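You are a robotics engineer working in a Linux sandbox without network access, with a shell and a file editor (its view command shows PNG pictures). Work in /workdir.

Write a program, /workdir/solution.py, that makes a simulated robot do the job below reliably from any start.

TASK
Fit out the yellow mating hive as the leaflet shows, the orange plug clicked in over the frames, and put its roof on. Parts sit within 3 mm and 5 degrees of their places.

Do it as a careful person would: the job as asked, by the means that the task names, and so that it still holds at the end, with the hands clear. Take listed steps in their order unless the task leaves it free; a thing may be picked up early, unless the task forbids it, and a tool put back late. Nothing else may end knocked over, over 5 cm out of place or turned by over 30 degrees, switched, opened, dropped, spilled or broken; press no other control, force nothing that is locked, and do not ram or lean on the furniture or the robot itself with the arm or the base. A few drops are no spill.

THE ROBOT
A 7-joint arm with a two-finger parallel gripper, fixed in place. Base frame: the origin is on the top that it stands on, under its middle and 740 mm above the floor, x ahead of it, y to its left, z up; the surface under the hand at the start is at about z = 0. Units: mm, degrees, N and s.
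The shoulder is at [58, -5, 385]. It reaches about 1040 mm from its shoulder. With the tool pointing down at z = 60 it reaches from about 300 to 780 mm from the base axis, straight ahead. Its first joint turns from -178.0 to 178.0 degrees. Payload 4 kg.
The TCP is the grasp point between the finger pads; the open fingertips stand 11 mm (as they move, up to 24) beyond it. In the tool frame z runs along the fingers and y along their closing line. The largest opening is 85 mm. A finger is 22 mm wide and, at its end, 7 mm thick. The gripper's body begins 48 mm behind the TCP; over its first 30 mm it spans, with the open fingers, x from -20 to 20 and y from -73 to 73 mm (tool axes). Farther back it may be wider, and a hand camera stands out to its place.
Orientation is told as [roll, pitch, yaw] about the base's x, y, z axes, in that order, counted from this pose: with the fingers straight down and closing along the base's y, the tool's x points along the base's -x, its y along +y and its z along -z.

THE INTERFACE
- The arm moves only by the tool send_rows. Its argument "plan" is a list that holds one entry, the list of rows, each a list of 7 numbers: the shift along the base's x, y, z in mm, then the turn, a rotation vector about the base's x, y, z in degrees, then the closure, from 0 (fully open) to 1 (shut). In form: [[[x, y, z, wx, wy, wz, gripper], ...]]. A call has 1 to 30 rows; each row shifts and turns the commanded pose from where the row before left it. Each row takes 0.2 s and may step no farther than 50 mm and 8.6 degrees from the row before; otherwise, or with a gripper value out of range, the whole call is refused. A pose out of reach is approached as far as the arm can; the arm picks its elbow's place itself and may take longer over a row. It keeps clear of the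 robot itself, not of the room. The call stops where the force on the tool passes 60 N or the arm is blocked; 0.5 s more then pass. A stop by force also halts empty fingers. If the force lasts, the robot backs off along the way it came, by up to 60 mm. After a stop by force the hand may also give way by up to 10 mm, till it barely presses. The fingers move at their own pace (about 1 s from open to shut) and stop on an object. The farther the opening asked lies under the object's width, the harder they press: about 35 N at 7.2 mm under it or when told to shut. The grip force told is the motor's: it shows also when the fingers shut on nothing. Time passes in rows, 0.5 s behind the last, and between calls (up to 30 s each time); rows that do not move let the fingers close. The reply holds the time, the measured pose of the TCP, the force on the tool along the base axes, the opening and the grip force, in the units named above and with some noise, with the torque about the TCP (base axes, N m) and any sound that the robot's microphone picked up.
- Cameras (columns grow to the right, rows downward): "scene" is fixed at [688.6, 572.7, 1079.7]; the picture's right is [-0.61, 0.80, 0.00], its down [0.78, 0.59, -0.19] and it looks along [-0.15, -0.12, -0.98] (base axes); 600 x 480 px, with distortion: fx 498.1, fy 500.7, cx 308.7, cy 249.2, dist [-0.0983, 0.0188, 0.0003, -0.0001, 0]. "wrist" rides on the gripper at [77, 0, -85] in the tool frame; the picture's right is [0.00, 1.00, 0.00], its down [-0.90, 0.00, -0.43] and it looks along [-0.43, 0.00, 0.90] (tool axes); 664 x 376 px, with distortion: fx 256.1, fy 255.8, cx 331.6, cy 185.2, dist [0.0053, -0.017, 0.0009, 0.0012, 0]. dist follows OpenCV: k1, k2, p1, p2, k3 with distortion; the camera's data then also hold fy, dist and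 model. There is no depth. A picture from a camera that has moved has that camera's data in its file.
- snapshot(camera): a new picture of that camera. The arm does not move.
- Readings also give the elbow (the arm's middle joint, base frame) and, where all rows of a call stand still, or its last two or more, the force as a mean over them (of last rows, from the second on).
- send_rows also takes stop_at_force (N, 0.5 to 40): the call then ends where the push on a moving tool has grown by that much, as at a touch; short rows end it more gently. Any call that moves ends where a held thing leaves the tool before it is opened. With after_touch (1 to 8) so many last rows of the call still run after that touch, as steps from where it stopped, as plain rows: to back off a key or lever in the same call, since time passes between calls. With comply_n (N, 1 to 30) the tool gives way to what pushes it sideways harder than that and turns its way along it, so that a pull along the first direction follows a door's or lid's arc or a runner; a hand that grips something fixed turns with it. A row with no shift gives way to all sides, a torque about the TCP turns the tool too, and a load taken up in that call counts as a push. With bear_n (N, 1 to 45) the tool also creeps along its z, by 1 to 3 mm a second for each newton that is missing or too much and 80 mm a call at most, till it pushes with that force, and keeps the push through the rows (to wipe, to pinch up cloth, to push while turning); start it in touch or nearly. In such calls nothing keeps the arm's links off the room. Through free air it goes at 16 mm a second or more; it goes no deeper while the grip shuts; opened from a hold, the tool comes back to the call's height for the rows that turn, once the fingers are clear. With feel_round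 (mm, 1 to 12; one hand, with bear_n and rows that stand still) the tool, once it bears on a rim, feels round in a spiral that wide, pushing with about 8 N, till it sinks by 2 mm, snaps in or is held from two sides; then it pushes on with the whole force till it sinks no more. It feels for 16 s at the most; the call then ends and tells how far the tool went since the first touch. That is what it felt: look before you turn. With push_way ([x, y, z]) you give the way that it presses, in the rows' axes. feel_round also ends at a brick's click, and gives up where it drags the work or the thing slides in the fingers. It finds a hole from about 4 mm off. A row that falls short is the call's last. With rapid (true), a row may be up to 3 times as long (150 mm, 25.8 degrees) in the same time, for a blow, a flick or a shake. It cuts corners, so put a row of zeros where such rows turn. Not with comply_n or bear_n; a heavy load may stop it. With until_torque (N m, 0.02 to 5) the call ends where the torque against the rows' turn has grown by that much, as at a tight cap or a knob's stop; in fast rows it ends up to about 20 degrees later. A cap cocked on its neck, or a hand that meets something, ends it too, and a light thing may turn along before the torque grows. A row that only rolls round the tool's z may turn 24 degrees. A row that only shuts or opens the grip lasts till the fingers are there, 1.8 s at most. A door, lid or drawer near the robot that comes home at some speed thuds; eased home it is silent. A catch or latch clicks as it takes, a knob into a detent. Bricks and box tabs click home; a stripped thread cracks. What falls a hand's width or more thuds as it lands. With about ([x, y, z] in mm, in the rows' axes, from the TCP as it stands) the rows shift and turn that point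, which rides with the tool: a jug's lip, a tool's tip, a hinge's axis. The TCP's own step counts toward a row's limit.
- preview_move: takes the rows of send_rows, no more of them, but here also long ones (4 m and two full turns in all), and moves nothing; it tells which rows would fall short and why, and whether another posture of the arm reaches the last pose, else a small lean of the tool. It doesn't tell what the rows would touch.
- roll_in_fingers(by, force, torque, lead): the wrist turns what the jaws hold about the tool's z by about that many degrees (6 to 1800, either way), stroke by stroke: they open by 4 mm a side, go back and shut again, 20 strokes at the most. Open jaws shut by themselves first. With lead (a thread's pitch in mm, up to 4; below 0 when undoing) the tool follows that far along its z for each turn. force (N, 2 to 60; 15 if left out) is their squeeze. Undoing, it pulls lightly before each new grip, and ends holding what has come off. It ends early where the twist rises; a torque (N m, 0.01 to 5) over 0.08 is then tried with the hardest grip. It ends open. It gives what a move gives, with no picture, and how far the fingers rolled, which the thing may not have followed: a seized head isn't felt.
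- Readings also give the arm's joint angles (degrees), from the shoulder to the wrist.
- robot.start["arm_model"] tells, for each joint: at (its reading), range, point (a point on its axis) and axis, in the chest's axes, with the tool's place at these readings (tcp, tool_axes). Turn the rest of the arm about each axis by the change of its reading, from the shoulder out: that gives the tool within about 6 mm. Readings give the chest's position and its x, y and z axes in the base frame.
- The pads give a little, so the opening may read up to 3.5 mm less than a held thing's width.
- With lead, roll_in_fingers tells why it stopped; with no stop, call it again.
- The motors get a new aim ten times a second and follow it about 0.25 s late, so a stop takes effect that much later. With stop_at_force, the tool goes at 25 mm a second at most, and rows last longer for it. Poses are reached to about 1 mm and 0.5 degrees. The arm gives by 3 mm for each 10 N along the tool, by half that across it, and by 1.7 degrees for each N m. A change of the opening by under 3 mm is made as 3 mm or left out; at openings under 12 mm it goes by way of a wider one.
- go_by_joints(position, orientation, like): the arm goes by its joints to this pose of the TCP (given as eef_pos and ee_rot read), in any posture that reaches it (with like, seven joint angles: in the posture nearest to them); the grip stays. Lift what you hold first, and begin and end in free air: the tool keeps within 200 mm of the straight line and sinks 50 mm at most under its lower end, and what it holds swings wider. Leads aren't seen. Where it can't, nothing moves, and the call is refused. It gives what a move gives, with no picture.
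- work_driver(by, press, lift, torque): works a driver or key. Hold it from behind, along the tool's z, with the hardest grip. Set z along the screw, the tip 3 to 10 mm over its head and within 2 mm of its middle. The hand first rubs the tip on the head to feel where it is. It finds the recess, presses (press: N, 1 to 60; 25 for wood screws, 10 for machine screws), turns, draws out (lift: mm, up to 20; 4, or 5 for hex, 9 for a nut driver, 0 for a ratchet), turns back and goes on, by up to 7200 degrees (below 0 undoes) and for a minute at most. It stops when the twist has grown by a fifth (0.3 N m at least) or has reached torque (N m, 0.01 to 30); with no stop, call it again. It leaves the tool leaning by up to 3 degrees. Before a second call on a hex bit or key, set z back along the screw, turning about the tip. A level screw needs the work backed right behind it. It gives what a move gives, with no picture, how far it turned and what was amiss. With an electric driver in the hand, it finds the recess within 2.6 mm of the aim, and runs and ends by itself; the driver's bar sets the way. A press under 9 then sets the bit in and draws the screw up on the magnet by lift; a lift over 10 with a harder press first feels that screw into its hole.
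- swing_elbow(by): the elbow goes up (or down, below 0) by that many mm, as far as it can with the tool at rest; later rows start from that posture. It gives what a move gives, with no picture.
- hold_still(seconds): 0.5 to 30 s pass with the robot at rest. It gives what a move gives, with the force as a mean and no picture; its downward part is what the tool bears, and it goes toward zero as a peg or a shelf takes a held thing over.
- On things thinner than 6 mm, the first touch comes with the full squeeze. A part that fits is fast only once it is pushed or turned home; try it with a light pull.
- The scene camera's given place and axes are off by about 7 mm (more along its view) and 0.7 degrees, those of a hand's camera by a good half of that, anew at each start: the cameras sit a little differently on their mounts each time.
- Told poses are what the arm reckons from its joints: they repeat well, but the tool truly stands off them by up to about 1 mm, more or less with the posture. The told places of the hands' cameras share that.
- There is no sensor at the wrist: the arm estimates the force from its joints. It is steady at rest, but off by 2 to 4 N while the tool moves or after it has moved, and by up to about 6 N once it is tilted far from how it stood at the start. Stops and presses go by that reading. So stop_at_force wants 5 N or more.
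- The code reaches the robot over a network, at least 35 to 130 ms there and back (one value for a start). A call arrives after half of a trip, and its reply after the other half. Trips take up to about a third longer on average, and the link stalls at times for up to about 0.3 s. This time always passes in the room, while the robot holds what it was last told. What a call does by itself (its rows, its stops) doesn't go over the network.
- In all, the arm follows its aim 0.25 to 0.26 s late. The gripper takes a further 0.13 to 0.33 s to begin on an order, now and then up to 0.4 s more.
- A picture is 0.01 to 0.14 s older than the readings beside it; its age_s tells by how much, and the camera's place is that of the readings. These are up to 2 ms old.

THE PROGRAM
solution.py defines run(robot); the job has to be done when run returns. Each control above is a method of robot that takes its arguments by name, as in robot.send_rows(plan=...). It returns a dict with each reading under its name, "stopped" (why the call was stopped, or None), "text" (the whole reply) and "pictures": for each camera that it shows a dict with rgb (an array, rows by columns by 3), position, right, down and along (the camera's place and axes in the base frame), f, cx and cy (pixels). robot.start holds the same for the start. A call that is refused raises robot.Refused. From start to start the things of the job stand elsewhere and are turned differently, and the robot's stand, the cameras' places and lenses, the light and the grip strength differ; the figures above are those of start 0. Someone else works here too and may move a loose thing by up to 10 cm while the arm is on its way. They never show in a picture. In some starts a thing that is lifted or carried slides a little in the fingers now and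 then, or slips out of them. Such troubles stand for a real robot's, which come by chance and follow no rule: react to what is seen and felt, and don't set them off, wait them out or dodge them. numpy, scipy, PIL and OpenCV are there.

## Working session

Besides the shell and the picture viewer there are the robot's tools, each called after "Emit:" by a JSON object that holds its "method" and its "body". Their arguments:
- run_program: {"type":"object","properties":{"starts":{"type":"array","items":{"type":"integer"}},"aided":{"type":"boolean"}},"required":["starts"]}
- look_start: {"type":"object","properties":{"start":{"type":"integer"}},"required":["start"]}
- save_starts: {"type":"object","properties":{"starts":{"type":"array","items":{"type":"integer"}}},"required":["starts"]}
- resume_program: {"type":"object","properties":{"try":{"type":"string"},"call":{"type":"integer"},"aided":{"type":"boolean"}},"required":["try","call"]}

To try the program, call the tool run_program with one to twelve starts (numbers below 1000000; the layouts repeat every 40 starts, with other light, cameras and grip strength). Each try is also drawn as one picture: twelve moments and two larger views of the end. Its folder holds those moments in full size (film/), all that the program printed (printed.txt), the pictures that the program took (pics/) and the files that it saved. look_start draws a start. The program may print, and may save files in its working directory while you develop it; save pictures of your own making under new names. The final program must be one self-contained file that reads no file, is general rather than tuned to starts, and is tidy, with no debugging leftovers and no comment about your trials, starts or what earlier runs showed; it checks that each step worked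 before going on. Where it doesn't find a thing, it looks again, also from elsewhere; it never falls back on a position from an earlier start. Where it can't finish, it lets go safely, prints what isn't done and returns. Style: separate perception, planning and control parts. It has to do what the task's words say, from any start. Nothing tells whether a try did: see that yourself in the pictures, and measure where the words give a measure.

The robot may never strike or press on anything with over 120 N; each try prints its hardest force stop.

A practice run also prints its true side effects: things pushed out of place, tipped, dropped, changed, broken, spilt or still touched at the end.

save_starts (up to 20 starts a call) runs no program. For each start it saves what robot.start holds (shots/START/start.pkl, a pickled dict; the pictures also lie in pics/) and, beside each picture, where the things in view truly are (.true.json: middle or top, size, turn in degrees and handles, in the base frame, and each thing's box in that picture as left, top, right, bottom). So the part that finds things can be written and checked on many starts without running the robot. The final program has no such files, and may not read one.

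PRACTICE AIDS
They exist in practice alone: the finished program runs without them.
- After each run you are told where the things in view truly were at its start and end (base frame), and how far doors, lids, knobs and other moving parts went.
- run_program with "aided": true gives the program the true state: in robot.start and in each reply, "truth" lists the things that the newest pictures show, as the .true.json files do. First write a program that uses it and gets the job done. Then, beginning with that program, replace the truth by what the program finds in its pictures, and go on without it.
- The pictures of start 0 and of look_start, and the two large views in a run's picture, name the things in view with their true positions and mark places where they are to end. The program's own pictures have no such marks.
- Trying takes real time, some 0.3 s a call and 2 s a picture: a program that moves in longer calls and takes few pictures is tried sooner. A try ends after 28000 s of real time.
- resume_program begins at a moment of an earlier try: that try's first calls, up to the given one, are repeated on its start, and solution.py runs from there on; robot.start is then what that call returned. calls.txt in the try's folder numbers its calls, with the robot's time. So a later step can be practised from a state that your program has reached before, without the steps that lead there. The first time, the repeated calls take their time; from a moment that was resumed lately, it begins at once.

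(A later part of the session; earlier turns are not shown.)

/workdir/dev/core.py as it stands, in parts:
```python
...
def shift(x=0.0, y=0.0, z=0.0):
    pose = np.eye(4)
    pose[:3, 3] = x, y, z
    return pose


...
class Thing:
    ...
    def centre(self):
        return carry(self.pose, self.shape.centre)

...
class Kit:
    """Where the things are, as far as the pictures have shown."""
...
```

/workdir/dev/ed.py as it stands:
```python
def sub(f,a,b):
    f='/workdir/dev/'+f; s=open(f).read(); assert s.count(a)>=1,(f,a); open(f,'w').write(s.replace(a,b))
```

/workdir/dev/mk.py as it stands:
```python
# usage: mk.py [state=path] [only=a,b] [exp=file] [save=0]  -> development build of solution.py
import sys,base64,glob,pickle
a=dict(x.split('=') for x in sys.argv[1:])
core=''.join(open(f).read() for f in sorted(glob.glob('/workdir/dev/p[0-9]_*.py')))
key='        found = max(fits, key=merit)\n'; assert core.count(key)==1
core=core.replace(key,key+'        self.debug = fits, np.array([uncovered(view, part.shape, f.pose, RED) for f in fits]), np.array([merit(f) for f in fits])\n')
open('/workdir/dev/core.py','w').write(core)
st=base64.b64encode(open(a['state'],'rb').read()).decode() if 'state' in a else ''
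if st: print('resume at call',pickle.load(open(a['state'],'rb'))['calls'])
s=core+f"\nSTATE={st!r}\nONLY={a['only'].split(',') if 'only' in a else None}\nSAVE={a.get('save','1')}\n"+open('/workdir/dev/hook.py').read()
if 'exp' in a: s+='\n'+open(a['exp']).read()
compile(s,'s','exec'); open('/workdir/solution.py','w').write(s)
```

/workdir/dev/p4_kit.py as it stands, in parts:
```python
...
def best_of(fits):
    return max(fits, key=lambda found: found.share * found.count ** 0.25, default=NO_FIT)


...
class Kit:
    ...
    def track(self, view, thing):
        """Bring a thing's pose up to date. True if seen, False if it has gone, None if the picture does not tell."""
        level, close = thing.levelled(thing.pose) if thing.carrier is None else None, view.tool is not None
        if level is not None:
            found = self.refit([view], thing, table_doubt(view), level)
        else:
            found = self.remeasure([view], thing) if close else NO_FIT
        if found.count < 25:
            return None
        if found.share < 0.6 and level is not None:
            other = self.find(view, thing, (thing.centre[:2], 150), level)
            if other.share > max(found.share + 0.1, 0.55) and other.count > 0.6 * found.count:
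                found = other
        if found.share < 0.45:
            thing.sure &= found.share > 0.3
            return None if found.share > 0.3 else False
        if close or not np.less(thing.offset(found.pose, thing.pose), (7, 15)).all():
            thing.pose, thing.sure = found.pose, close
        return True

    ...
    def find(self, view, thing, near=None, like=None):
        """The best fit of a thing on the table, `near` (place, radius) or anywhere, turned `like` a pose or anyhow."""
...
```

```bash
cd /workdir/dev; export OMP_NUM_THREADS=1; python - <<'E'
from ed import sub
sub('p4_kit.py','''        if found.share < 0.6 and level is not None:
            other = self.find(view, thing, (thing.centre[:2], 150), level)
''','''        if level is not None and close and thing is self.plug:  # only a close picture tells which way it lies
            found = best_of([found, self.find(view, thing, (thing.centre[:2], 150))])
        elif level is not None and found.share < 0.6:
            other = self.find(view, thing, (thing.centre[:2], 150), level)
''')
E
grep -n "== plug" ../runs/027_start{51,48,43,62}/log.txt; python mk.py state=../runs/027_start51/s_plug.pkl only=plug+; cat p5_planning.py
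```

```text
../runs/027_start51/log.txt:232:[409  560s] == plug cpu 74
../runs/027_start48/log.txt:245:[420  612s] == plug cpu 87
../runs/027_start43/log.txt:215:[408  538s] == plug cpu 70
../runs/027_start62/log.txt:194:[410  557s] == plug cpu 66
resume at call 409

# =============================================================================
# Planning: the arm's kinematics, clearances, routes and grips
# =============================================================================

class Kinematics:
    """The arm as a chain of turning joints, stored for the upright posture in which all joints read zero."""

    def __init__(self, model, chest):
        self.low, self.high = np.array(model["range"], float).T
        self.points, self.axes = np.array(model["point"]) + chest, unit(np.array(model["axis"], float))
        self.tool = shift(*(np.array(model["tcp"]) + chest))
        self.tool[:3, :3] = Rotation.from_matrix(np.transpose(model["tool_axes"])).as_matrix()
        self.tool, self.points, self.axes = (a[0] for a in self.forward(-np.array([model["at"]])))
        self.shoulder = np.r_[self.points[0, :2], self.points[1, 2]]
        self.upper, self.fore, self.hand = np.diff([*self.points[[1, 3, 5], 2], self.tool[2, 3]])
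        self.reach = self.upper + self.fore - 7

    def forward(self, postures):
        """Tool poses, and the points and axes of the joints, for an array of postures."""
        angle = np.radians(postures)[:, :, None, None]
        frame, points, axes = np.tile(np.eye(4), (len(postures), 1, 1)), [], []
        for i, (point, axis) in enumerate(zip(self.points, self.axes)):
            points.append(frame[:, :3, :3] @ point + frame[:, :3, 3])
            axes.append(frame[:, :3, :3] @ axis)
            cross = np.cross(np.eye(3), axis)
            joint = np.eye(3) + np.sin(angle[:, i]) * cross + (1 - np.cos(angle[:, i])) * cross @ cross
            frame[:, :3, :3] = frame[:, :3, :3] @ joint
            frame[:, :3, 3] = points[-1] - frame[:, :3, :3] @ point
        return frame @ self.tool, np.stack(points, 1), np.stack(axes, 1)

    def approach(self, postures, pose, rounds):
        """The postures after least joint motion towards a tool pose, and whether they got there."""
        for _ in range(rounds):
            tool, points, axes = self.forward(postures)
            jacobian = np.concatenate([np.cross(axes, tool[:, None, :3, 3] - points) / 300, axes], 2)
            twist = np.cross(tool[:, :3, :3], pose[:3, :3], axisa=1, axisb=0).sum(1) / 2
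            error = np.hstack([(pose[:3, 3] - tool[:, :3, 3]) / 300, twist])[..., None]
            step = jacobian @ np.linalg.solve(jacobian.transpose(0, 2, 1) @ jacobian + 1e-4 * np.eye(6), error)
            postures = postures + np.degrees(step[..., 0])
        return postures, np.linalg.norm(error, axis=(1, 2)) < 0.01

    def wrist(self, pose):
        return pose[..., :3, 3] - self.hand * pose[..., :3, 2] - self.shoulder

    def slack(self, pose):
        """How far the wrist is inside the shell in which it works well."""
        wrist = self.wrist(pose)
        span = np.linalg.norm(wrist, axis=-1)
        return np.min([self.reach - span, span - 260, np.linalg.norm(wrist[..., :2], axis=-1) - 150], 0)

    def postures(self, pose):
        """Postures with the elbow more or less up that reach a tool pose."""
        if self.slack(pose) < 0:
            return np.zeros((0, 7))
        wrist = self.wrist(pose)
        span, way = np.linalg.norm(wrist), unit(wrist)
        up, swing = unit(UP - way[2] * way), np.radians(np.arange(-60, 61, 15))[:, None]
        cosine = (self.upper ** 2 + span ** 2 - self.fore ** 2) / (2 * self.upper * span)
        upper = cosine * way + np.sqrt(1 - cosine ** 2) * (np.cos(swing) * up + np.sin(swing) * np.cross(way, up))
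        fore = (wrist - self.upper * upper) / self.fore
        hinge = unit(np.cross(upper, fore))
        upper_axes, fore_axes = (np.stack([np.cross(hinge, link), hinge, link], 2) for link in (upper, fore))
        with warnings.catch_warnings():
            warnings.simplefilter("ignore")
            first = Rotation.from_matrix(upper_axes).as_euler("ZYZ", degrees=True) * (1, 1, -1)
            bend = fore_axes.transpose(0, 2, 1) @ pose[:3, :3] @ self.tool[:3, :3].T
            last = Rotation.from_matrix(bend).as_euler("ZYZ", degrees=True) * (-1, 1, -1)
        elbow = np.degrees(np.arccos(np.sum(upper * fore, 1)))[:, None]
        postures = np.vstack([np.hstack([first, elbow, c]) for c in (last, last * (1, -1, 1) + (180, 0, 180))])
        postures, reached = self.approach(postures, pose, 4)
        postures = (postures + 180) % 360 - 180
        return postures[reached & (self.margin(postures) > 0)]

    def margin(self, postures):
        """Degrees to spare before a joint comes too near its limit."""
        return np.minimum(postures - self.low, self.high - postures).min(-1) - 5

    def follow(self, postures, poses):
        """How postures change along a path of tool poses, as (paths, sound); the arm moves its joints least."""
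        paths, sound = [postures], np.ones(len(postures), bool)
        for pose in poses:
            postures, reached = self.approach(postures, pose, 3)
            allowed = np.minimum(self.margin(paths[0]) - 0.5, 0)
            sound &= reached & (self.margin(postures) > allowed) & (np.abs(postures - paths[-1]).max(1) < 25)
            paths.append(postures)
            if not sound.any():
                break
        return np.stack(paths, 1), sound

    def strain(self, paths):
        """A cost for paths of postures that come near limits or swing the elbow far aside."""
        return (np.maximum(25 - self.margin(paths), 0) ** 2 / 150 + (paths[..., 2] / 60) ** 2).max(-1)

    def links(self, postures):
        """Points along the middle of the arm, from the upper arm to the hand."""
        tool, points, _ = self.forward(postures)
        knots = [(points[:, 1] + points[:, 3]) / 2, points[:, 3], points[:, 5], tool[:, :3, 3] - 190 * tool[:, :3, 2]]
        return np.vstack([a + (b - a) * part for a, b in zip(knots, knots[1:]) for part in np.linspace(0, 1, 7)])

    def bodies(self, posture):
        """The links as rods."""
        tool, points, _ = (a[0] for a in self.forward(np.array([posture])))
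        knots, result = [points[1], points[3], points[5], tool[:3, 3] - 150 * tool[:3, 2]], []
        for a, b in zip(knots, knots[1:]):
            way = unit(b - a)
            pose = shift(*a) @ turn(*unit(np.cross(UP, way)) * np.degrees(np.arccos(way[2])))
            result.append((Shape(rods=[(0, 0, 52, -45, np.linalg.norm(b - a) + 20, ROBOT)]), pose))
        return result


def hand_clearance(tool, opening, bodies, enough=8.0):
    """The clearance of the hand; the palm, which is known less well, needs 4 mm more than the fingers."""
    fingers = clearance(carry(tool, finger_shape(round(opening)).skin(4)), bodies, enough)
    if fingers < 0:
        return fingers
    return min(fingers, clearance(carry(tool, palm_shape(round(opening)).skin(12)), bodies, enough + 4) - 4)


# The middle of a load passes `bow` off the straight line, and has done its turning after this share of the way.
Course = collections.namedtuple("Course", "bow turned")
MILESTONES = np.linspace(0, 1, 17)


def parabola(start, end, bow):
    return start + np.outer(MILESTONES, end - start) + np.outer(4 * MILESTONES * (1 - MILESTONES), bow)


class Router:
    """Finds ways for the hand, and for what it holds, among the things."""

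    def __init__(self, kinematics, bodies, opening, load=None):
        self.arm, self.bodies = kinematics, bodies
        parts = [finger_shape(round(opening)).skin(12), palm_shape(round(opening)).skin(25)]
        self.points = np.vstack(parts + ([] if load is None else [carry(load[1], load[0].skin(15))]))
        self.middle = None if load is None else carry(load[1], load[0].centre)

    def free(self, poses, enough=25.0):
        return min(clearance(carry(pose, self.points), self.bodies, enough) for pose in poses)

    def arm_room(self, path):
        """The clearance of the arm's links in these postures, beyond what they need."""
        return clearance(self.arm.links(path), [body for body in self.bodies if body[0] is not STAND], 70.0) - 62

    def aloft(self, pose, level):
        """The pose raised till hand and load are above a level, and drawn back within easy reach."""
        lift = max(level - carry(pose, self.points)[:, 2].min(), 0)
        wrist = self.arm.wrist(raised(pose, lift))
        radius = np.hypot(*wrist[:2])
        limit = np.sqrt(max(min(self.arm.reach, np.linalg.norm(self.arm.wrist(pose)) + 25) ** 2 - wrist[2] ** 2, 9e4))
        return shift(*(wrist[:2] * (min(radius, limit) / radius - 1)), lift) @ pose

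    @staticmethod
    def turning(a, b, extra_turn):
        """The turn from one pose to another, as an angle about the vertical and a lean that comes before it."""
        z, w = Rotation.from_matrix(b[:3, :3] @ a[:3, :3].T).as_quat()[2:]
        spin = (np.degrees(2 * np.arctan2(z, w)) + 180) % 360 - 180
        spin -= 360 * np.sign(spin) * extra_turn
        return spin, rotvec(turn(z=-spin) @ b @ inverse(a))

    def sweep(self, a, b, spin, lean):
        """Poses from a to b with the wrist circling the shoulder."""
        start, end = (np.array([np.hypot(*self.arm.wrist(pose)[:2]), heading(self.arm.wrist(pose)), pose[2, 3]])
                      for pose in (a, b))
        way = end - start
        angle = np.hypot(spin, np.linalg.norm(lean))
        count = int(max((np.hypot(way[0], way[2]) + 10 * abs(way[1]) + 3 * np.linalg.norm(lean)) / 42, angle / 7.5)) + 1
        poses = [a]
        for part in np.arange(1, count + 1) / count:
            radius, bearing, height = start + way * part
            pose = turn(z=spin * part) @ turn(*lean * part) @ a
            pose[:3, 3] = self.arm.shoulder + carry(turn(z=bearing), (radius, 0, 0)) + self.arm.hand * pose[:3, 2]
            pose[2, 3] = height
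            poses.append(pose)
        return through(poses, 47.0)

    def glide(self, a, b, spin, lean, course):
        """Poses from a to b with the load on a course."""
        points = parabola(carry(a, self.middle), carry(b, self.middle), course.bow)
        poses = [turn(z=spin * part) @ turn(*lean * part) @ a for part in np.minimum(MILESTONES / course.turned, 1)]
        return through([shift(*point - carry(pose, self.middle)) @ pose for point, pose in zip(points, poses)], 47.0)

    def ways(self, start, end, course):
        """Free ways between two poses, the shortest first; each is a list of legs."""
        ends = [self.free([start]), self.free([end])]
        for level, extra_turn in itertools.product((0, 137, 175, 230, 310), (0, 1)):
            a, b = self.aloft(start, level), self.aloft(end, level)
            turning = self.turning(a, b, extra_turn)
            across = self.sweep(a, b, *turning) if course is None else self.glide(a, b, *turning, course)
            legs = [line(start, a), across, line(b, end)]
            if self.free(across) > (20 if apart(a, b)[0] > 100 else min(20, min(ends) - 2)) \
                    and all(self.free(leg) > min(15, room - 2) for leg, room in zip(legs[::2], ends)):
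                yield legs

    def route(self, postures, start, end, onward=(), course=None):
        """The best (strain, legs, first posture) by which one of the postures gets to `end` and on from there."""
        options = []
        for legs in itertools.islice(self.ways(start, end, course), 6 if course is None else 3):
            poses = sum(legs, []) + through([end, *onward])
            paths, sound = self.arm.follow(postures, poses)
            for path in sorted(paths[sound], key=self.arm.strain)[:3]:
                if self.arm_room(path) > min(self.arm_room(path[:1]) - 3, 0):
                    options.append((self.arm.strain(path) + len(poses) / 40, legs, path[0]))
                    break
            if options and options[-1][0] < 2.5:
                break
        return min(options, key=lambda option: option[0], default=None)

    def hub(self, pose):
        """A pose high over the bench, near the given one, at which the arm may change its posture."""
        pose = self.aloft(pose, 340)
        wrist = self.arm.wrist(pose)
        radius = np.hypot(*wrist[:2])
        return shift(*(wrist[:2] * (np.clip(radius, 400, 520) / radius - 1))) @ pose

    def plain(self, first, last):
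        """Whether turning all joints evenly from one posture to another keeps the tool near its line, and free."""
        path = np.linspace(first, last, 20)
        poses = self.arm.forward(path)[0]
        points = poses[:, :3, 3]
        stray = cdist(points, np.linspace(points[0], points[-1], 20)).min(1).max()
        sinking = points[[0, -1], 2].min() - points[:, 2].min()
        return stray < 180 and sinking < 40 and self.arm.margin(last) > 0 \
            and self.arm_room(path) > min(self.arm_room(path[:1]) - 3, 0) \
            and self.free(poses) > min(self.free(poses[:1]) - 3, 20)

    def stations(self, first, last):
        """Postures after `first`, up to `last`, with plain turns of the joints between them; or None."""
        for count, in_line in ((2, False), (3, True), (5, True), (4, False), (6, False)):
            postures = list(np.linspace(first, last, count))
            if in_line:
                poses = self.arm.forward(np.array(postures))[0]
                poses[:, :3, 3] = np.linspace(poses[0, :3, 3], poses[-1, :3, 3], count)
                postures = [self.arm.approach(posture[None], pose, 6)[0][0] for posture, pose in zip(postures, poses)]
            if all(map(self.plain, postures, postures[1:])):
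                return postures[1:]
        return None

    def swings(self, posture, hubs, end, onward):
        """Changes of posture after which the arm gets to `end`, as (stations, route from the last of them)."""
        for hub in hubs:
            postures = [other for other in self.arm.postures(hub) if self.arm_room(other[None]) > 5]
            while postures and (route := self.route(np.array(postures), hub, end, onward)):
                stations = self.stations(posture, route[2])
                if stations:
                    yield stations, route
                postures = [other for other in postures if np.abs(other - route[2]).max() > 20]


class Grip:
    """A way to hold a thing: the tool's pose in the thing's frame, before and after the fingers close."""

    PAD = np.stack(np.meshgrid(np.arange(-10, 11, 2.0), [0.0], -np.arange(1, 36, 2.0)), -1).reshape(-1, 3)

    def __init__(self, shape, tip, width, twist):
        self.width, self.twist, self.tool = width, twist, tip @ shift(z=-fingertip(width))
        touching = np.ones(len(self.PAD), bool)
        for side in (-1, 1):
            inner, outer = (carry(tip, self.PAD + (0, side * (width / 2 + offset), 0)) for offset in (-0.5, 1.0))
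            touching &= (shape.distance(inner) < 0) & (shape.distance(outer) > 0)
< truncated lines 266-450 >
...ost < np.inf), np.inf)
        return Choice([grip for grip in grips if not grip.twist], places[0].pose, rate)

    def lodgings(self, thing, rests, choices, gap):
        """Poses on the table, `gap` clear of all else, with grips of each choice in easy reach, and those grips."""
        start, centre, steps = thing.pose, thing.shape.centre, np.arange(-1000, 1001, 40)
        bodies, skin, margin = self.kit.obstacles(thing), thing.shape.skin(20), 0.5 * thing.shape.radius
        sites = [shift(*site) for site in thing.centre[:2] + np.array(list(itertools.product(steps, steps)))
                 if self.kit.inland(site) > margin + 10
                 and clearance(np.array([[*site, 5], [*site, 50]]), bodies, margin, table=False) >= margin]
        options, tried = [], []
        for rest in rests:
            hands = list(itertools.takewhile(len, (choice.spread(rest) for choice in choices)))
            if len(hands) < len(choices):
                continue
            turns = [turn(z=yaw) @ shift(*-carry(rest, centre)[:2]) @ rest for yaw in range(0, 360, 20)]
            poses = (np.reshape(sites, (-1, 1, 4, 4)) @ np.array(turns)).reshape(-1, 4, 4)
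            costs = np.linalg.norm((poses - start)[:, :3] @ np.r_[centre, 1], axis=1) / 500
            costs += np.linalg.norm(rotvec(poses @ inverse(start)), axis=1) / 300
            for hand in hands:
                eases = np.array([self.ease(poses @ grip.tool, HOVER) + cost for grip, cost in hand.items()])
                costs += np.minimum(np.sort(eases, axis=0)[:3], eases.min(0) + 3).mean(0)
            options += [(cost, pose, hands) for cost, pose in zip(costs, poses) if cost < np.inf]
        for _, pose, hands in sorted(options, key=lambda option: option[0]):
            if not any(within(pose, other, 50, 30) for other in tried) \
                    and clearance(carry(pose, skin), bodies, gap, table=False) >= gap:
                tried.append(pose)
                yield pose, [list(hand) for hand in hands]

    def stage(self, fitting, handles, hold):
        """A plan that lays a part down on the table where it can be taken to its seat, or None."""
        thing, places, plans = fitting.thing, self.seats(fitting, hold)[0], []
        choices = [self.takers(thing, handles, hold), self.givers(fitting, hold)]
        for pose, (takers, givers) in itertools.islice(self.lodgings(thing, thing.attitudes, choices, 20), 150):
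            second = self.plan(thing, pose, places, givers)
            first = second and self.plan(thing, thing.pose, [Place(pose)], takers)
            if first:
                plans.append(first._replace(cost=first.cost + second.cost))
            if len(plans) >= 5:
                break
        return min(plans, key=lambda plan: plan.cost, default=None)

    def choose(self, fitting, handles):
        """A plan that takes a part to its seat, or else by one of the handles to the table, or None.

        A part may slide some way in the fingers, so two moves with a deep hold are better than a shallow one.
        """
        thing = fitting.thing
        for hold in (7, 0):
            if plan := self.plan(thing, thing.pose, *self.seats(fitting, hold)) or self.stage(fitting, handles, hold):
                return plan
        return None

    @staticmethod
    def seats(fitting, hold):
        """The places at which a part may be let go, and the grips in which the camera sees it go in."""
        places = [place._replace(pose=fitting.base.pose @ place.pose, local=place.pose) for place in fitting.places]
        return places, [grip for grip in grips_of(fitting.thing, fitting.thing.handles, hold)
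                        if fitting.sight((grip.tool @ WRIST_MOUNT)[:3, 3])]

    def ready_rests(self, fitting):
        """The ways of resting on the table from which a part can be taken straight to its seat."""
        givers = self.givers(fitting)
        return [rest for rest in fitting.thing.attitudes if givers.spread(rest)]

    def clear_away(self, thing, ready):
        """A plan that lays a thing down in the open, as few turns from one of the ready rests as may be; or None."""
        start, bodies = thing.pose, self.kit.obstacles(thing)
        takers = self.takers(thing, thing.handles + thing.spares)
        tiers = [(ready, [takers])]
        for _ in range(2):
            turners = Choice([grip for grip in takers.grips if any(map(grip.suits, tiers[-1][0]))], start, lambda _: 0)
            tiers.append(([rest for rest in thing.attitudes if turners.spread(rest)], [takers, turners]))
        as_it_is = raised(start, -carry(start, thing.shape.skin(6))[:, 2].min())
        tiers += [(thing.attitudes, [takers]), ([as_it_is], [takers])]
        for (rests, choices), gap in itertools.product(tiers, (70, 45, 25)):
            for pose, (grips, *onward) in itertools.islice(self.lodgings(thing, rests, choices, gap), 40):
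                if not within(pose, start, 60, 40) and all(self.handy(thing, pose, hand, bodies) for hand in onward):
                    if plan := self.plan(thing, start, [Place(pose)], grips):
                        return plan
        return None

    def handy(self, thing, pose, grips, bodies):
        """Whether a thing can be picked up from a pose on the table with one of the grips."""
        pose = thing.squared(pose)
        return any(self.ease(pose @ grip.before, HOVER) < np.inf
                   and self.taking(thing, pose, grip, bodies, [(0.0, UP)]).cost < np.inf for grip in grips)

    def slides(self, thing, skin, bodies):
        """Free moves of some of a thing's skin that bring it more into the open and within reach, the best first."""
        kit, start, options = self.kit, thing.pose, []
        outline = skin * (1, 1, 0) + (skin[:, 2].min() + 20) * UP
        grips = Choice(grips_of(thing, thing.handles), start, lambda _: 0).spread(start)

        def plight(move):
            radius, inland = np.hypot(*(thing.centre + move)[:2]), kit.inland(thing.centre + move)
            cost = 0.3 * max(radius - 450, 0) + 0.3 * max(90 - inland, 0) + 3 * max(30 - inland, 0)
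            cost += 0.08 * np.linalg.norm(move) - clearance(outline + move, bodies, 70.0, table=False)
            return cost - 50 * self.handy(thing, shift(*move) @ start, grips, bodies)

        axes = [heading(other.pose[:2, 0]) + 90 * side for other in (kit.hive, kit.rack) if other.known
                for side in range(4)]
        for bearing in axes + list(range(0, 360, 15)):
            moves = [carry(turn(z=bearing), (length, 0, 0)) for length in range(10, 301, 10)]
            moves = list(itertools.takewhile(lambda move: clearance(skin + move + 3 * UP, bodies, 0.0) > -1.5, moves))
            options += sorted(((plight(move), move) for move in moves[2::2]), key=lambda option: option[0])[:1]
        now = plight(0 * UP)
        return [move for cost, move in sorted(options, key=lambda option: option[0]) if cost < now - 4]

    @staticmethod
    def contacts(thing, way):
        """Places for the fingertips, as (point, bearing): behind a thing to push it, or bearing on it to draw it."""
        skin, centre, side = carry(thing.pose, thing.shape.skin(4)), thing.centre, np.cross(UP, way)
        for aside, rise in itertools.product((0, -15, 15), (1.5, 10, 25, 50)):
            level = skin[:, 2].min() + rise
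            ahead = skin[(np.abs((skin - centre) @ side - aside) < 9) & (skin[:, 2] > level + 2)]
            if len(ahead) and level < centre[2] + 10:
                back = ((ahead - centre) @ way).min() - 20
                yield np.r_[(centre + back * way + aside * side)[:2], level], False
        for lead in (20, 0, 35):
            above = centre + lead * way + 200 * UP
            depth = thing.shape.cast(carry(inverse(thing.pose), above), -thing.pose[None, 2, :3])[0][0]
            if depth < np.inf:
                yield above - depth * UP, True
        yield skin[skin[:, 2] > skin[:, 2].max() - 3].mean(0), True

    def rake(self, thing, pose):
        """A stroke of the shut fingertips that moves a thing towards the open, or None."""
        bodies, everything = self.kit.obstacles(thing), self.kit.obstacles()
        longest = 70 if thing.levelled(thing.pose) is None else 130
        skin = carry(thing.pose, thing.shape.skin(8))
        top = skin[skin[:, 2] > skin[:, 2].max() - 15]
        for move in self.slides(thing, skin, bodies)[:16] + self.slides(thing, top, bodies)[:8]:
            for (point, bearing), limit in itertools.product(self.contacts(thing, unit(move)), (longest, 35)):
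                stroke = unit(move) * (min(np.linalg.norm(move), limit) + 10 * (not bearing))
                for start in self.pokes(point, pose, everything, 5 * bearing)[:12]:
                    end = shift(*stroke) @ start
                    if all(hand_clearance(raised(step, 5 * bearing), 0, bodies) > 1 and self.arm.slack(step) > 0
                           for step in through([raised(start, HOVER), start, end, raised(end, HOVER)], 15)):
                        return Stroke(start, end, bearing)
        return None

    def drag(self, thing, goal):
        """A plan that slides a thing over the table to a pose, or None."""
        bodies, skin, plans = self.kit.obstacles(thing), thing.shape.skin(12), []
        now, *gaps = (clearance(carry(pose, skin), bodies, 10.0, table=False)
                      for pose in [thing.pose] + between(thing.pose, goal, 4))
        if min(gaps) < min(now, 6) or gaps[-1] < 6 or self.kit.inland(goal[:2, 3]) < 60:
            return None
        for grip in grips_of(thing, thing.handles):
            pick, put = thing.pose @ grip.tool, goal @ grip.tool
            cost = self.ease(pick, HOVER) + self.ease(put, HOVER) + grip.cost + np.linalg.norm(grip.lever) / 100
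            if cost < min((plan.cost for plan in plans), default=np.inf) and hand_clearance(put, 20, bodies) > 5:
                others = [body for body in self.kit.obstacles() if body[0] is not thing.shape]
                room = self.room(pick, grip.width, (5,), others, (thing.shape, thing.pose))
                plans.append(Plan(cost + room.cost, grip, thing.pose, Place(goal), room, room, [put]))
        return min((plan for plan in plans if plan.cost < np.inf), key=lambda plan: plan.cost, default=None)

    def shunt(self, fitting, home, sequel):
        """A plan that slides the hive to a pose near `home` in which `sequel` finds a move for a part, or None."""
        hive, start, goals, options = self.kit.hive, self.kit.hive.pose, [], []
        seat = inverse(start) @ fitting.base.pose @ fitting.seat
        for distance, bearing, yaw in itertools.product((20, 38), range(0, 360, 45), (0, -12, 12, -23, 23)):
            goal = turned_about(home, carry(home, HIVE.centre), z=yaw)
            goal[:3, 3] += carry(turn(z=bearing), (distance, 0, 0))
            far = np.linalg.norm(((goal @ seat)[:3, 3] - self.arm.shoulder)[:2])
            goals.append((apart(goal, start) @ np.array([0.01, 0.02]) + max(far - 600, 0) / 25, goal))
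        for cost, goal in sorted(goals, key=lambda option: option[0]):
            drag = self.drag(hive, goal)
            hive.pose = goal
            plan = drag and sequel()
            hive.pose = start
            if plan:
                options.append(drag._replace(cost=cost + plan.cost))
            if len(options) >= 5:
                break
        return min(options, key=lambda plan: plan.cost, default=None)

    def peril(self, thing, site, bodies):
        """A cost for carrying a thing over a place: other things, the bench's edge and the limit of reach are near."""
        room = clearance(np.array([[*site, 5], [*site, 50], [*site, 100]]), bodies, thing.shape.radius, table=False)
        return 1.3 - max(room, 0) / thing.shape.radius + np.clip(4 - self.kit.inland(site) / 25, 0, 8) \
            + max(np.hypot(*site) - 620, 0) / 80

    def courses(self, thing, goal):
        """Safe courses for a held thing. It passes over the hive only to go in, and is turned to fit before that."""
        start, end, bodies = thing.centre, carry(goal, thing.shape.centre), self.kit.obstacles(thing)
        way, options = (end - start) * (1, 1, 0), []
        if np.linalg.norm(way) < 60:
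            return []
        for along, aside in itertools.product((0, -0.2, 0.2), (0, -50, 50, -100, 100, -160, 160, -230, 230)):
            bow = along * way + aside * np.cross(UP, unit(way))
            points = parabola(start, end, bow)
            overhang = (np.abs(carry(inverse(self.kit.hive.pose), points)[:, :2]) - (105, 58)).max(1)
            perils = [self.peril(thing, point[:2], bodies) + 4 * (over < 10 < overhang[-1])
                      for point, over in zip(points, overhang)]
            cost = np.linalg.norm(np.gradient(points[:, :2], axis=0), axis=1) @ perils
            turned = MILESTONES[np.argmax(overhang < 30)] if overhang[-1] < 0 < overhang[0] else 1
            options += [(cost, Course(bow, max(turned, 0.1)))] + [(1.5 * cost, Course(bow, 1))] * int(turned < 1)
        return [course for _, course in sorted(options, key=lambda option: option[0])]

    def vantages(self, target, distance, pose, earlier=()):
        """Tool poses from which the wrist camera sees a point anew; those near the given pose come first."""
        bodies, options, gaze = self.kit.obstacles(self.kit.hand), [], unit(np.array([-0.25, 0, 1]))
        for yaw, tilt in itertools.product(range(0, 360, 20), (-15, 0, 15, 30, 45)):
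            tool = turn(z=yaw) @ turn(y=tilt) @ TOOL_DOWN
            sight = tool[:3, :3] @ gaze
            tool[:3, 3] = target - distance * sight - tool[:3, :3] @ WRIST_MOUNT[:3, 3]
            if self.arm.slack(tool) > 5:
                beam = target - np.linspace(0.3, 1, 20)[:, None] * distance * sight
                cost = apart(tool, pose)[1] / 150 + 3 * (1 + sight[2]) + 20 / self.arm.slack(tool)
                cost += sum(2 * (apart(tool, other)[1] < 55) + 2 * (other[:3, :3] @ gaze @ sight > 0.92)
                            for other in earlier)
                options.append((cost + 2 * (clearance(beam, bodies, 25.0) < 20), tool))
        options.sort(key=lambda option: option[0])
        return [tool for _, tool in options if hand_clearance(tool, 85, bodies, 30.0) >= 25]

    def pokes(self, point, pose, bodies, spare):
        """Tool poses, the easiest first, that have the shut fingertips at a point and are free `spare` mm higher."""
        options = []
        for yaw, tilt in itertools.product(range(0, 360, 20), range(-40, 41, 10)):
            edge = shift(-11 * np.sign(tilt), 0, -fingertip(0))
            tool = shift(*point) @ turn(z=yaw) @ TOOL_DOWN @ turn(y=-tilt) @ edge
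            cost = self.ease(tool, 40) + abs(tilt) / 20 + apart(tool, pose)[1] / 200
            if cost < np.inf and hand_clearance(raised(tool, spare), 0, bodies) > 1 + 0.4 * spare:
                options.append((cost, tool))
        return [tool for _, tool in sorted(options, key=lambda option: option[0])]
```

Emit:
{"method": "resume_program", "body": {"try": "027_start51", "call": 409, "aided": true}}

```text
start 51: the program ran to its end; ended at 758 s after 139 calls; force stops 0; side effects: none; picture: runs/029_start51/film.png
truly, at the start (base frame, mm): yellow mating hive middle [495.0, 437.0, 57.0], turned 9.0 degrees; little comb frame middle [259.0, 439.0, 51.0], turned 163.0 degrees; little comb frame middle [221.0, 451.0, 51.0], turned 163.0 degrees; little comb frame middle [182.0, 462.0, 51.0], turned 163.0 degrees; little comb frame middle [144.0, 473.0, 51.0], turned 163.0 degrees; white queen excluder middle [108.0, 484.0, 55.0], turned 163.0 degrees; red entrance gate middle [120.0, 572.0, 3.0], turned -91.0 degrees; blue bee feeder middle [300.0, 275.0, 45.0], turned -178.0 degrees; plywood crown board middle [790.0, 237.0, 12.0], turned -2.0 degrees; tin hive roof middle [807.0, 446.0, 31.0], turned -176.0 degrees; orange cell plug middle [417.0, 265.0, 14.0], turned -74.0 degrees; slotted frame holder middle [167.0, 467.0, 15.0], turned 163.0 degrees; wooden plug rest middle [230.0, 245.0, 12.0], turned 180.0 degrees
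truly, at the end (base frame, mm): yellow mating hive middle [494.0, 437.0, 57.0], turned 9.0 degrees; tin hive roof middle [490.0, 451.0, 133.0], turned -171.0 degrees; slotted frame holder middle [167.0, 467.0, 15.0], turned 163.0 degrees; wooden plug rest middle [230.0, 245.0, 12.0], turned 180.0 degrees; hive leaflet middle [409.0, 59.0, 133.0], turned -171.0 degrees
[548  758s] END cpu 36 shots 19
```

```bash
cd /workdir/dev; awk '/== plug/{p=1} /== roof/{p=0} p' ../runs/029_start51/log.txt | cut -c1-170 | grep -v -E "find|track hive" | head -48
```

```text
[409  560s] == plug cpu 1
[411  561s]   plan plug cost 4.8 w27.5 gc1.9 tw0 open 45.5/39.5 way [0. 0. 1.] tilt 2->65 entry 34  (3.3s)
[411  561s]  > pinch plug
[415  572s]   track leaflet W False sh 0.00 n 62.0 moved 0.0 0.0 TRUE[  5.4 -27.3   1.1] 
[415  572s]  > doubt leaflet
[415  572s]   track plug W True sh 0.55 n 80.0 moved 6.8 30.3 TRUE[-0.5 -0.4  0.3] 
[417  574s]   plan plug None 
[417  574s]   stage plug cost 8.6 w27.5 gc1.7 tw0 open 45.5/39.5 way [0. 0. 1.] tilt 10->17 entry 30.0  (14.5s)
[417  574s]  > pinch plug
[421  592s]   track plug W True sh 0.86 n 101.0 moved 0.5 0.0 TRUE[ 0.  -0.4  0.3] 
[429  602s]   set_opening width 27.6 F [1.3, -0.2, -1.1] 
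[430  604s]  > lay_down 
[433  606s]   gauge plug True pick 0 sh 0.77 dpart [-1.2  0.3  0.1  0.   2.7  0. ] in hive [-101.3 -172.8   43.8   39.4   56.9  -60.8] TRUE[ 0.1 -0.4  0.1] 
[438  612s]    ! send_rows {'stop_at_force': 6} stopped in row 6: touch [] F [1.0, 0.5, 1.1] z 32.6
[442  618s]  > inspect plug
[446  622s]   track plug W True sh 0.87 n 93.0 moved 0.0 0.2 TRUE[-0.3 -0.7  0.5] 
[446  622s]   plan plug cost 4.7 w27.5 gc1.9 tw0 open 45.5/39.5 way [0. 0. 1.] tilt 2->65 entry 34  (3.0s)
[446  622s]  > pinch plug
[450  630s]   track plug W True sh 0.89 n 81.0 moved 0.2 1.4 TRUE[-0.1 -0.8  0.6] 
[458  639s]   set_opening width 27.6 F [-0.6, -0.2, 0.6] 
[459  641s]  > insert plug
[467  650s]   gauge plug True pick 0 sh 0.84 dpart [-0.5  0.2 -0.3 -0.1  2.1  0. ] in hive [-90.3 -37.4 147.9   0.5   2.3 -30.1] TRUE[ 0.3 -0.4  0.7] 
[467  650s]   track crown board W True sh 0.97 n 341.0 moved 1.6 0.3 local [ -0.9   0.8 107.6   0.   -0.2  -0.1] TRUE[ 0.9 -0.4 -0.5] 
[473  657s]   gauge plug True pick 0 sh 0.81 dpart [ 0.1  0.  -0.1 -0.  -0.3 -0. ] in hive [-69.6   0.8 136.4   0.2  -0.7 -30.1] TRUE[-0.3 -0.7  0.2] 
[473  657s]   track crown board W True sh 0.95 n 378.0 moved 0.1 0.1 local [ -0.9   0.9 107.7  -0.   -0.1  -0.1] TRUE[ 1.  -0.5 -0.6] 
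[480  668s]  > verify plug
[482  669s]   track plug W True sh 0.87 n 42.0 moved 0.2 0.0 local [-68.7   0.1   6.    0.   -0.    0. ] TRUE[-0.5 -0.2  1.9] 
[483  671s]   set_opening width 0.0 F [-0.5, -4.2, 1.0] 
[490  679s]    ! send_rows {'stop_at_force': 6} stopped in row 9: touch [] F [2.0, -0.9, 0.8] z 155.5
[497  687s]    ! send_rows {}  ['heard: snap'] F [-0.4, -2.9, 29.2] z 154.1
[499  691s]  > verify crown board
[502  694s]   track crown board W True sh 0.93 n 350.0 moved 0.2 0.1 local [ -0.9   0.7 107.8   0.   -0.   -0. ] TRUE[-0.1 -0.4 -0.4] 
```

```bash
cd /workdir/dev; cat mk.py; cat > e8.py <<'E'
_t0=Kit.track
def _t1(self,view,thing):
    r=_t0(self,view,thing)
    if thing is self.board and self.plug.carrier is self.hand and r: thing.local=shift(-1.2,1.0,0)@thing.local
    return r
Kit.track=_t1
E
python mk.py state=../runs/027_start51/s_plug.pkl only=plug+ exp=e8.py
```

```text
# usage: mk.py [state=path] [only=a,b] [exp=file] [save=0]  -> development build of solution.py
import sys,base64,glob,pickle
a=dict(x.split('=') for x in sys.argv[1:])
core=''.join(open(f).read() for f in sorted(glob.glob('/workdir/dev/p[0-9]_*.py')))
key='        found = max(fits, key=merit)\n'; assert core.count(key)==1
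core=core.replace(key,key+'        self.debug = fits, np.array([uncovered(view, part.shape, f.pose, RED) for f in fits]), np.array([merit(f) for f in fits])\n')
open('/workdir/dev/core.py','w').write(core)
st=base64.b64encode(open(a['state'],'rb').read()).decode() if 'state' in a else ''
if st: print('resume at call',pickle.load(open(a['state'],'rb'))['calls'])
s=core+f"\nSTATE={st!r}\nONLY={a['only'].split(',') if 'only' in a else None}\nSAVE={a.get('save','1')}\n"+open('/workdir/dev/hook.py').read()
if 'exp' in a: s+='\n'+open(a['exp']).read()
compile(s,'s','exec'); open('/workdir/solution.py','w').write(s)
resume at call 409
```

Emit:
{"method": "resume_program", "body": {"try": "027_start51", "call": 409, "aided": true}}

```text
start 51: the program ran to its end; ended at 772 s after 144 calls; force stops 0; side effects: none; picture: runs/030_start51/film.png
truly, at the start (base frame, mm): yellow mating hive middle [495.0, 437.0, 57.0], turned 9.0 degrees; little comb frame middle [259.0, 439.0, 51.0], turned 163.0 degrees; little comb frame middle [221.0, 451.0, 51.0], turned 163.0 degrees; little comb frame middle [182.0, 462.0, 51.0], turned 163.0 degrees; little comb frame middle [144.0, 473.0, 51.0], turned 163.0 degrees; white queen excluder middle [108.0, 484.0, 55.0], turned 163.0 degrees; red entrance gate middle [120.0, 572.0, 3.0], turned -91.0 degrees; blue bee feeder middle [300.0, 275.0, 45.0], turned -178.0 degrees; plywood crown board middle [790.0, 237.0, 12.0], turned -2.0 degrees; tin hive roof middle [807.0, 446.0, 31.0], turned -176.0 degrees; orange cell plug middle [417.0, 265.0, 14.0], turned -74.0 degrees; slotted frame holder middle [167.0, 467.0, 15.0], turned 163.0 degrees; wooden plug rest middle [230.0, 245.0, 12.0], turned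 180.0 degrees
truly, at the end (base frame, mm): yellow mating hive middle [494.0, 437.0, 57.0], turned 9.0 degrees; tin hive roof middle [492.0, 452.0, 133.0], turned -171.0 degrees; slotted frame holder middle [167.0, 467.0, 15.0], turned 163.0 degrees; wooden plug rest middle [230.0, 245.0, 12.0], turned 180.0 degrees; hive leaflet middle [409.0, 59.0, 133.0], turned -171.0 degrees
[551  772s] END cpu 39 shots 20
```

```bash
cd /workdir/dev; awk '/insert plug/{p=1} /== roof/{p=0} p' ../runs/030_start51/log.txt | cut -c1-170 | grep -v -E "find|track hive" | head -48
```

```text
[458  640s]  > insert plug
[466  653s]   gauge plug True pick 0 sh 0.83 dpart [-0.7  0.3  1.   0.   4.4  0. ] in hive [-113.4    0.1  148.7   -3.4    4.1   89.7] TRUE[ 0.2  1.2 -0.1] 
[466  653s]   track crown board W True sh 0.95 n 309.0 moved 1.2 0.2 local [ -0.6   0.5 107.8  -0.   -0.1  -0.1] TRUE[0.4 0.5 0. ] 
[471  657s]   gauge plug True pick 0 sh 0.77 dpart [ 0.   0.  -0.2  0.   0.4 -0. ] in hive [-115.3    2.2  147.7   -0.1    0.4   90.1] TRUE[-0.   0.7 -0.3] (1.6s)
[471  657s]   track crown board W True sh 0.95 n 308.0 moved 1.3 0.1 local [ -0.8   0.6 107.8   0.1  -0.1  -0.1] TRUE[0.5 0.5 0.2] 
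[477  664s]   gauge plug True pick 0 sh 0.85 dpart [ 0.2  0.  -0.1  0.  -0.2 -0. ] in hive [-70.8   1.7 137.7   0.2  -0.5  90.1] TRUE[-0.2  1.3 -0.2] 
[477  664s]   track crown board W True sh 0.93 n 356.0 moved 1.7 0.1 local [ -0.8   0.4 107.9  -0.   -0.1  -0.1] TRUE[ 0.2  0.4 -0.3] 
[482  672s]   feel off [ 0.6 -0.8  3.   0.1  0.2  0. ] slack 195 
[484  676s]  > verify plug
[486  676s]   track plug W True sh 0.75 n 37.0 moved 0.9 0.0 local [-68.9  -0.8   6.   -0.   -0.  180. ] TRUE[ 0.3 -0.2  1.9] 
[487  678s]   set_opening width 0.0 F [1.7, -1.7, -2.2] 
[492  684s]    ! send_rows {'stop_at_force': 6} stopped in row 10: touch [] F [-0.5, -0.2, -0.8] z 155.5
[498  692s]    ! send_rows {}  ['heard: snap'] F [-3.9, -1.9, 27.3] z 154.1
[500  696s]  > verify crown board
[503  698s]   track crown board W True sh 0.92 n 432.0 moved 1.3 0.2 local [ -0.9   0.8 107.8   0.    0.1   0. ] TRUE[-0.6 -0.4 -0.2] 
```

```bash
cd /workdir/dev; sed -i 's/shift(-1.2,1.0,0)/shift(-2.2,0.3,0)/' e8.py; grep -n "def grope" -A 12 p7_job.py; python mk.py state=../runs/027_start51/s_plug.pkl only=plug exp=e8.py
```

```text
368:    def grope(self, fitting):
369-        """While the plug's collar rests on the rim of the hole, which it hides, set it down a little to the side."""
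370-        control, tool = self.control, functools.partial(self.holding, fitting)
371-        for angle in (0, 180, 60, 240, 120, 300):
372-            if 3.5 <= (control.pose - tool())[2, 3] < 8:
373-                aside = carry(turn(z=angle), (1.5, 0, 0))
374-                control.move([raised(control.pose, 5)])
375-                control.settle(tool(9, aside))
376-                control.feel([tool(-1.5, aside)], 1.5, stop_at_force=7)
377-        return self.arrived(fitting)
378-
379-    def insert(self, fitting):
380-        """Lower the held part into its place, measuring both on the way, and let it go."""
resume at call 409
```

Emit:
{"method": "resume_program", "body": {"try": "027_start51", "call": 409, "aided": true}}

```text
start 51: the program ran to its end; ended at 701 s after 101 calls; force stops 0; side effects: none; picture: runs/031_start51/film.png
truly, at the start (base frame, mm): yellow mating hive middle [495.0, 437.0, 57.0], turned 9.0 degrees; little comb frame middle [259.0, 439.0, 51.0], turned 163.0 degrees; little comb frame middle [221.0, 451.0, 51.0], turned 163.0 degrees; little comb frame middle [182.0, 462.0, 51.0], turned 163.0 degrees; little comb frame middle [144.0, 473.0, 51.0], turned 163.0 degrees; white queen excluder middle [108.0, 484.0, 55.0], turned 163.0 degrees; red entrance gate middle [120.0, 572.0, 3.0], turned -91.0 degrees; blue bee feeder middle [300.0, 275.0, 45.0], turned -178.0 degrees; plywood crown board middle [790.0, 237.0, 12.0], turned -2.0 degrees; tin hive roof middle [807.0, 446.0, 31.0], turned -176.0 degrees; orange cell plug middle [417.0, 265.0, 14.0], turned -74.0 degrees; slotted frame holder middle [167.0, 467.0, 15.0], turned 163.0 degrees; wooden plug rest middle [230.0, 245.0, 12.0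], turned 180.0 degrees
truly, at the end (base frame, mm): yellow mating hive middle [494.0, 437.0, 57.0], turned 9.0 degrees; red entrance gate middle [453.0, 359.0, 52.0], turned 9.0 degrees; plywood crown board middle [490.0, 452.0, 120.0], turned 9.0 degrees; tin hive roof middle [807.0, 446.0, 31.0], turned -176.0 degrees; orange cell plug middle [422.0, 441.0, 113.0], turned -96.0 degrees; hive leaflet middle [409.0, 59.0, 133.0], turned -171.0 degrees; wooden plug rest middle [230.0, 245.0, 12.0], turned 180.0 degrees; slotted frame holder middle [167.0, 467.0, 15.0], turned 163.0 degrees
[510  701s] END cpu 28 shots 13
```

```bash
cd /workdir/dev; awk '/insert plug/{p=1} /== roof/{p=0} p' ../runs/031_start51/log.txt | cut -c1-170 | grep -v -E "find|track hive" | head -48
```

```text
[458  636s]  > insert plug
[466  648s]   gauge plug True pick 0 sh 0.88 dpart [-0.7  0.3  1.2 -0.   4.6  0. ] in hive [-113.7    0.3  148.9   -3.6    3.8   89.9] TRUE[-0.3  1.2 -1.1] 
[466  648s]   track crown board W True sh 0.94 n 302.0 moved 1.1 0.3 local [ -0.5   0.8 107.8  -0.1  -0.2  -0.1] TRUE[0.4 0.1 0.1] 
[471  652s]   gauge plug True pick 0 sh 0.81 dpart [ 0.   0.  -0.1 -0.   0.5 -0. ] in hive [-116.5    1.1  147.1   -0.5    0.6   90. ] TRUE[0.  1.7 0.6] 
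[471  652s]   track crown board W True sh 0.95 n 312.0 moved 1.9 0.2 local [ -1.    0.4 107.8   0.1  -0.1  -0.2] TRUE[0.6 0.8 0.3] 
[477  659s]   gauge plug True pick 0 sh 0.87 dpart [ 0.2 -0.  -0.2 -0.  -0.5 -0. ] in hive [-72.2   0.7 136.7   0.3  -0.7  89.9] TRUE[-0.1  0.6 -0. ] 
[477  659s]   track crown board W True sh 0.96 n 360.0 moved 2.5 0.2 local [ -0.7   0.2 107.8  -0.   -0.1  -0.1] TRUE[ 0.3  0.5 -0. ] 
[482  663s]    ! send_rows {'stop_at_force': 7} stopped in row 13: touch [] F [1.7, -0.6, 0.3] z 138.9
[487  672s]   feel off [0.2 0.  3.7 0.3 0.1 0.1] slack 196 
[489  675s]  > verify plug
[491  676s]   track plug W True sh 0.80 n 36.0 moved 1.4 0.0 local [ -67.1    0.2    6.    -0.1   -0.  -180. ] TRUE[-0.6 -0.1  1.9] 
[492  678s]   set_opening width 0.0 F [0.7, -2.5, -2.1] 
[497  684s]    ! send_rows {'stop_at_force': 6} stopped in row 10: touch [] F [0.1, -0.3, 0.1] z 155.3
[503  692s]    ! send_rows {}  ['heard: snap'] F [-3.6, -4.2, 28.2] z 154.1
[505  696s]  > verify crown board
[509  699s]   track crown board W True sh 0.93 n 432.0 moved 2.0 0.2 local [ -1.    0.8 107.8  -0.    0.    0.1] TRUE[-0.8 -0.2 -0. ] 
[510  701s] END cpu 28 shots 13
```

```bash
cd /workdir/dev; mkdir -p bak31; cp p[0-9]_*.py bak31/; python mk.py; python lint.py; df -h /workdir | tail -1
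```

```text
unused def run
2735 lines; long: [] triple blank 0
/dev/vda        252G  7.5G   74G  10% /
```

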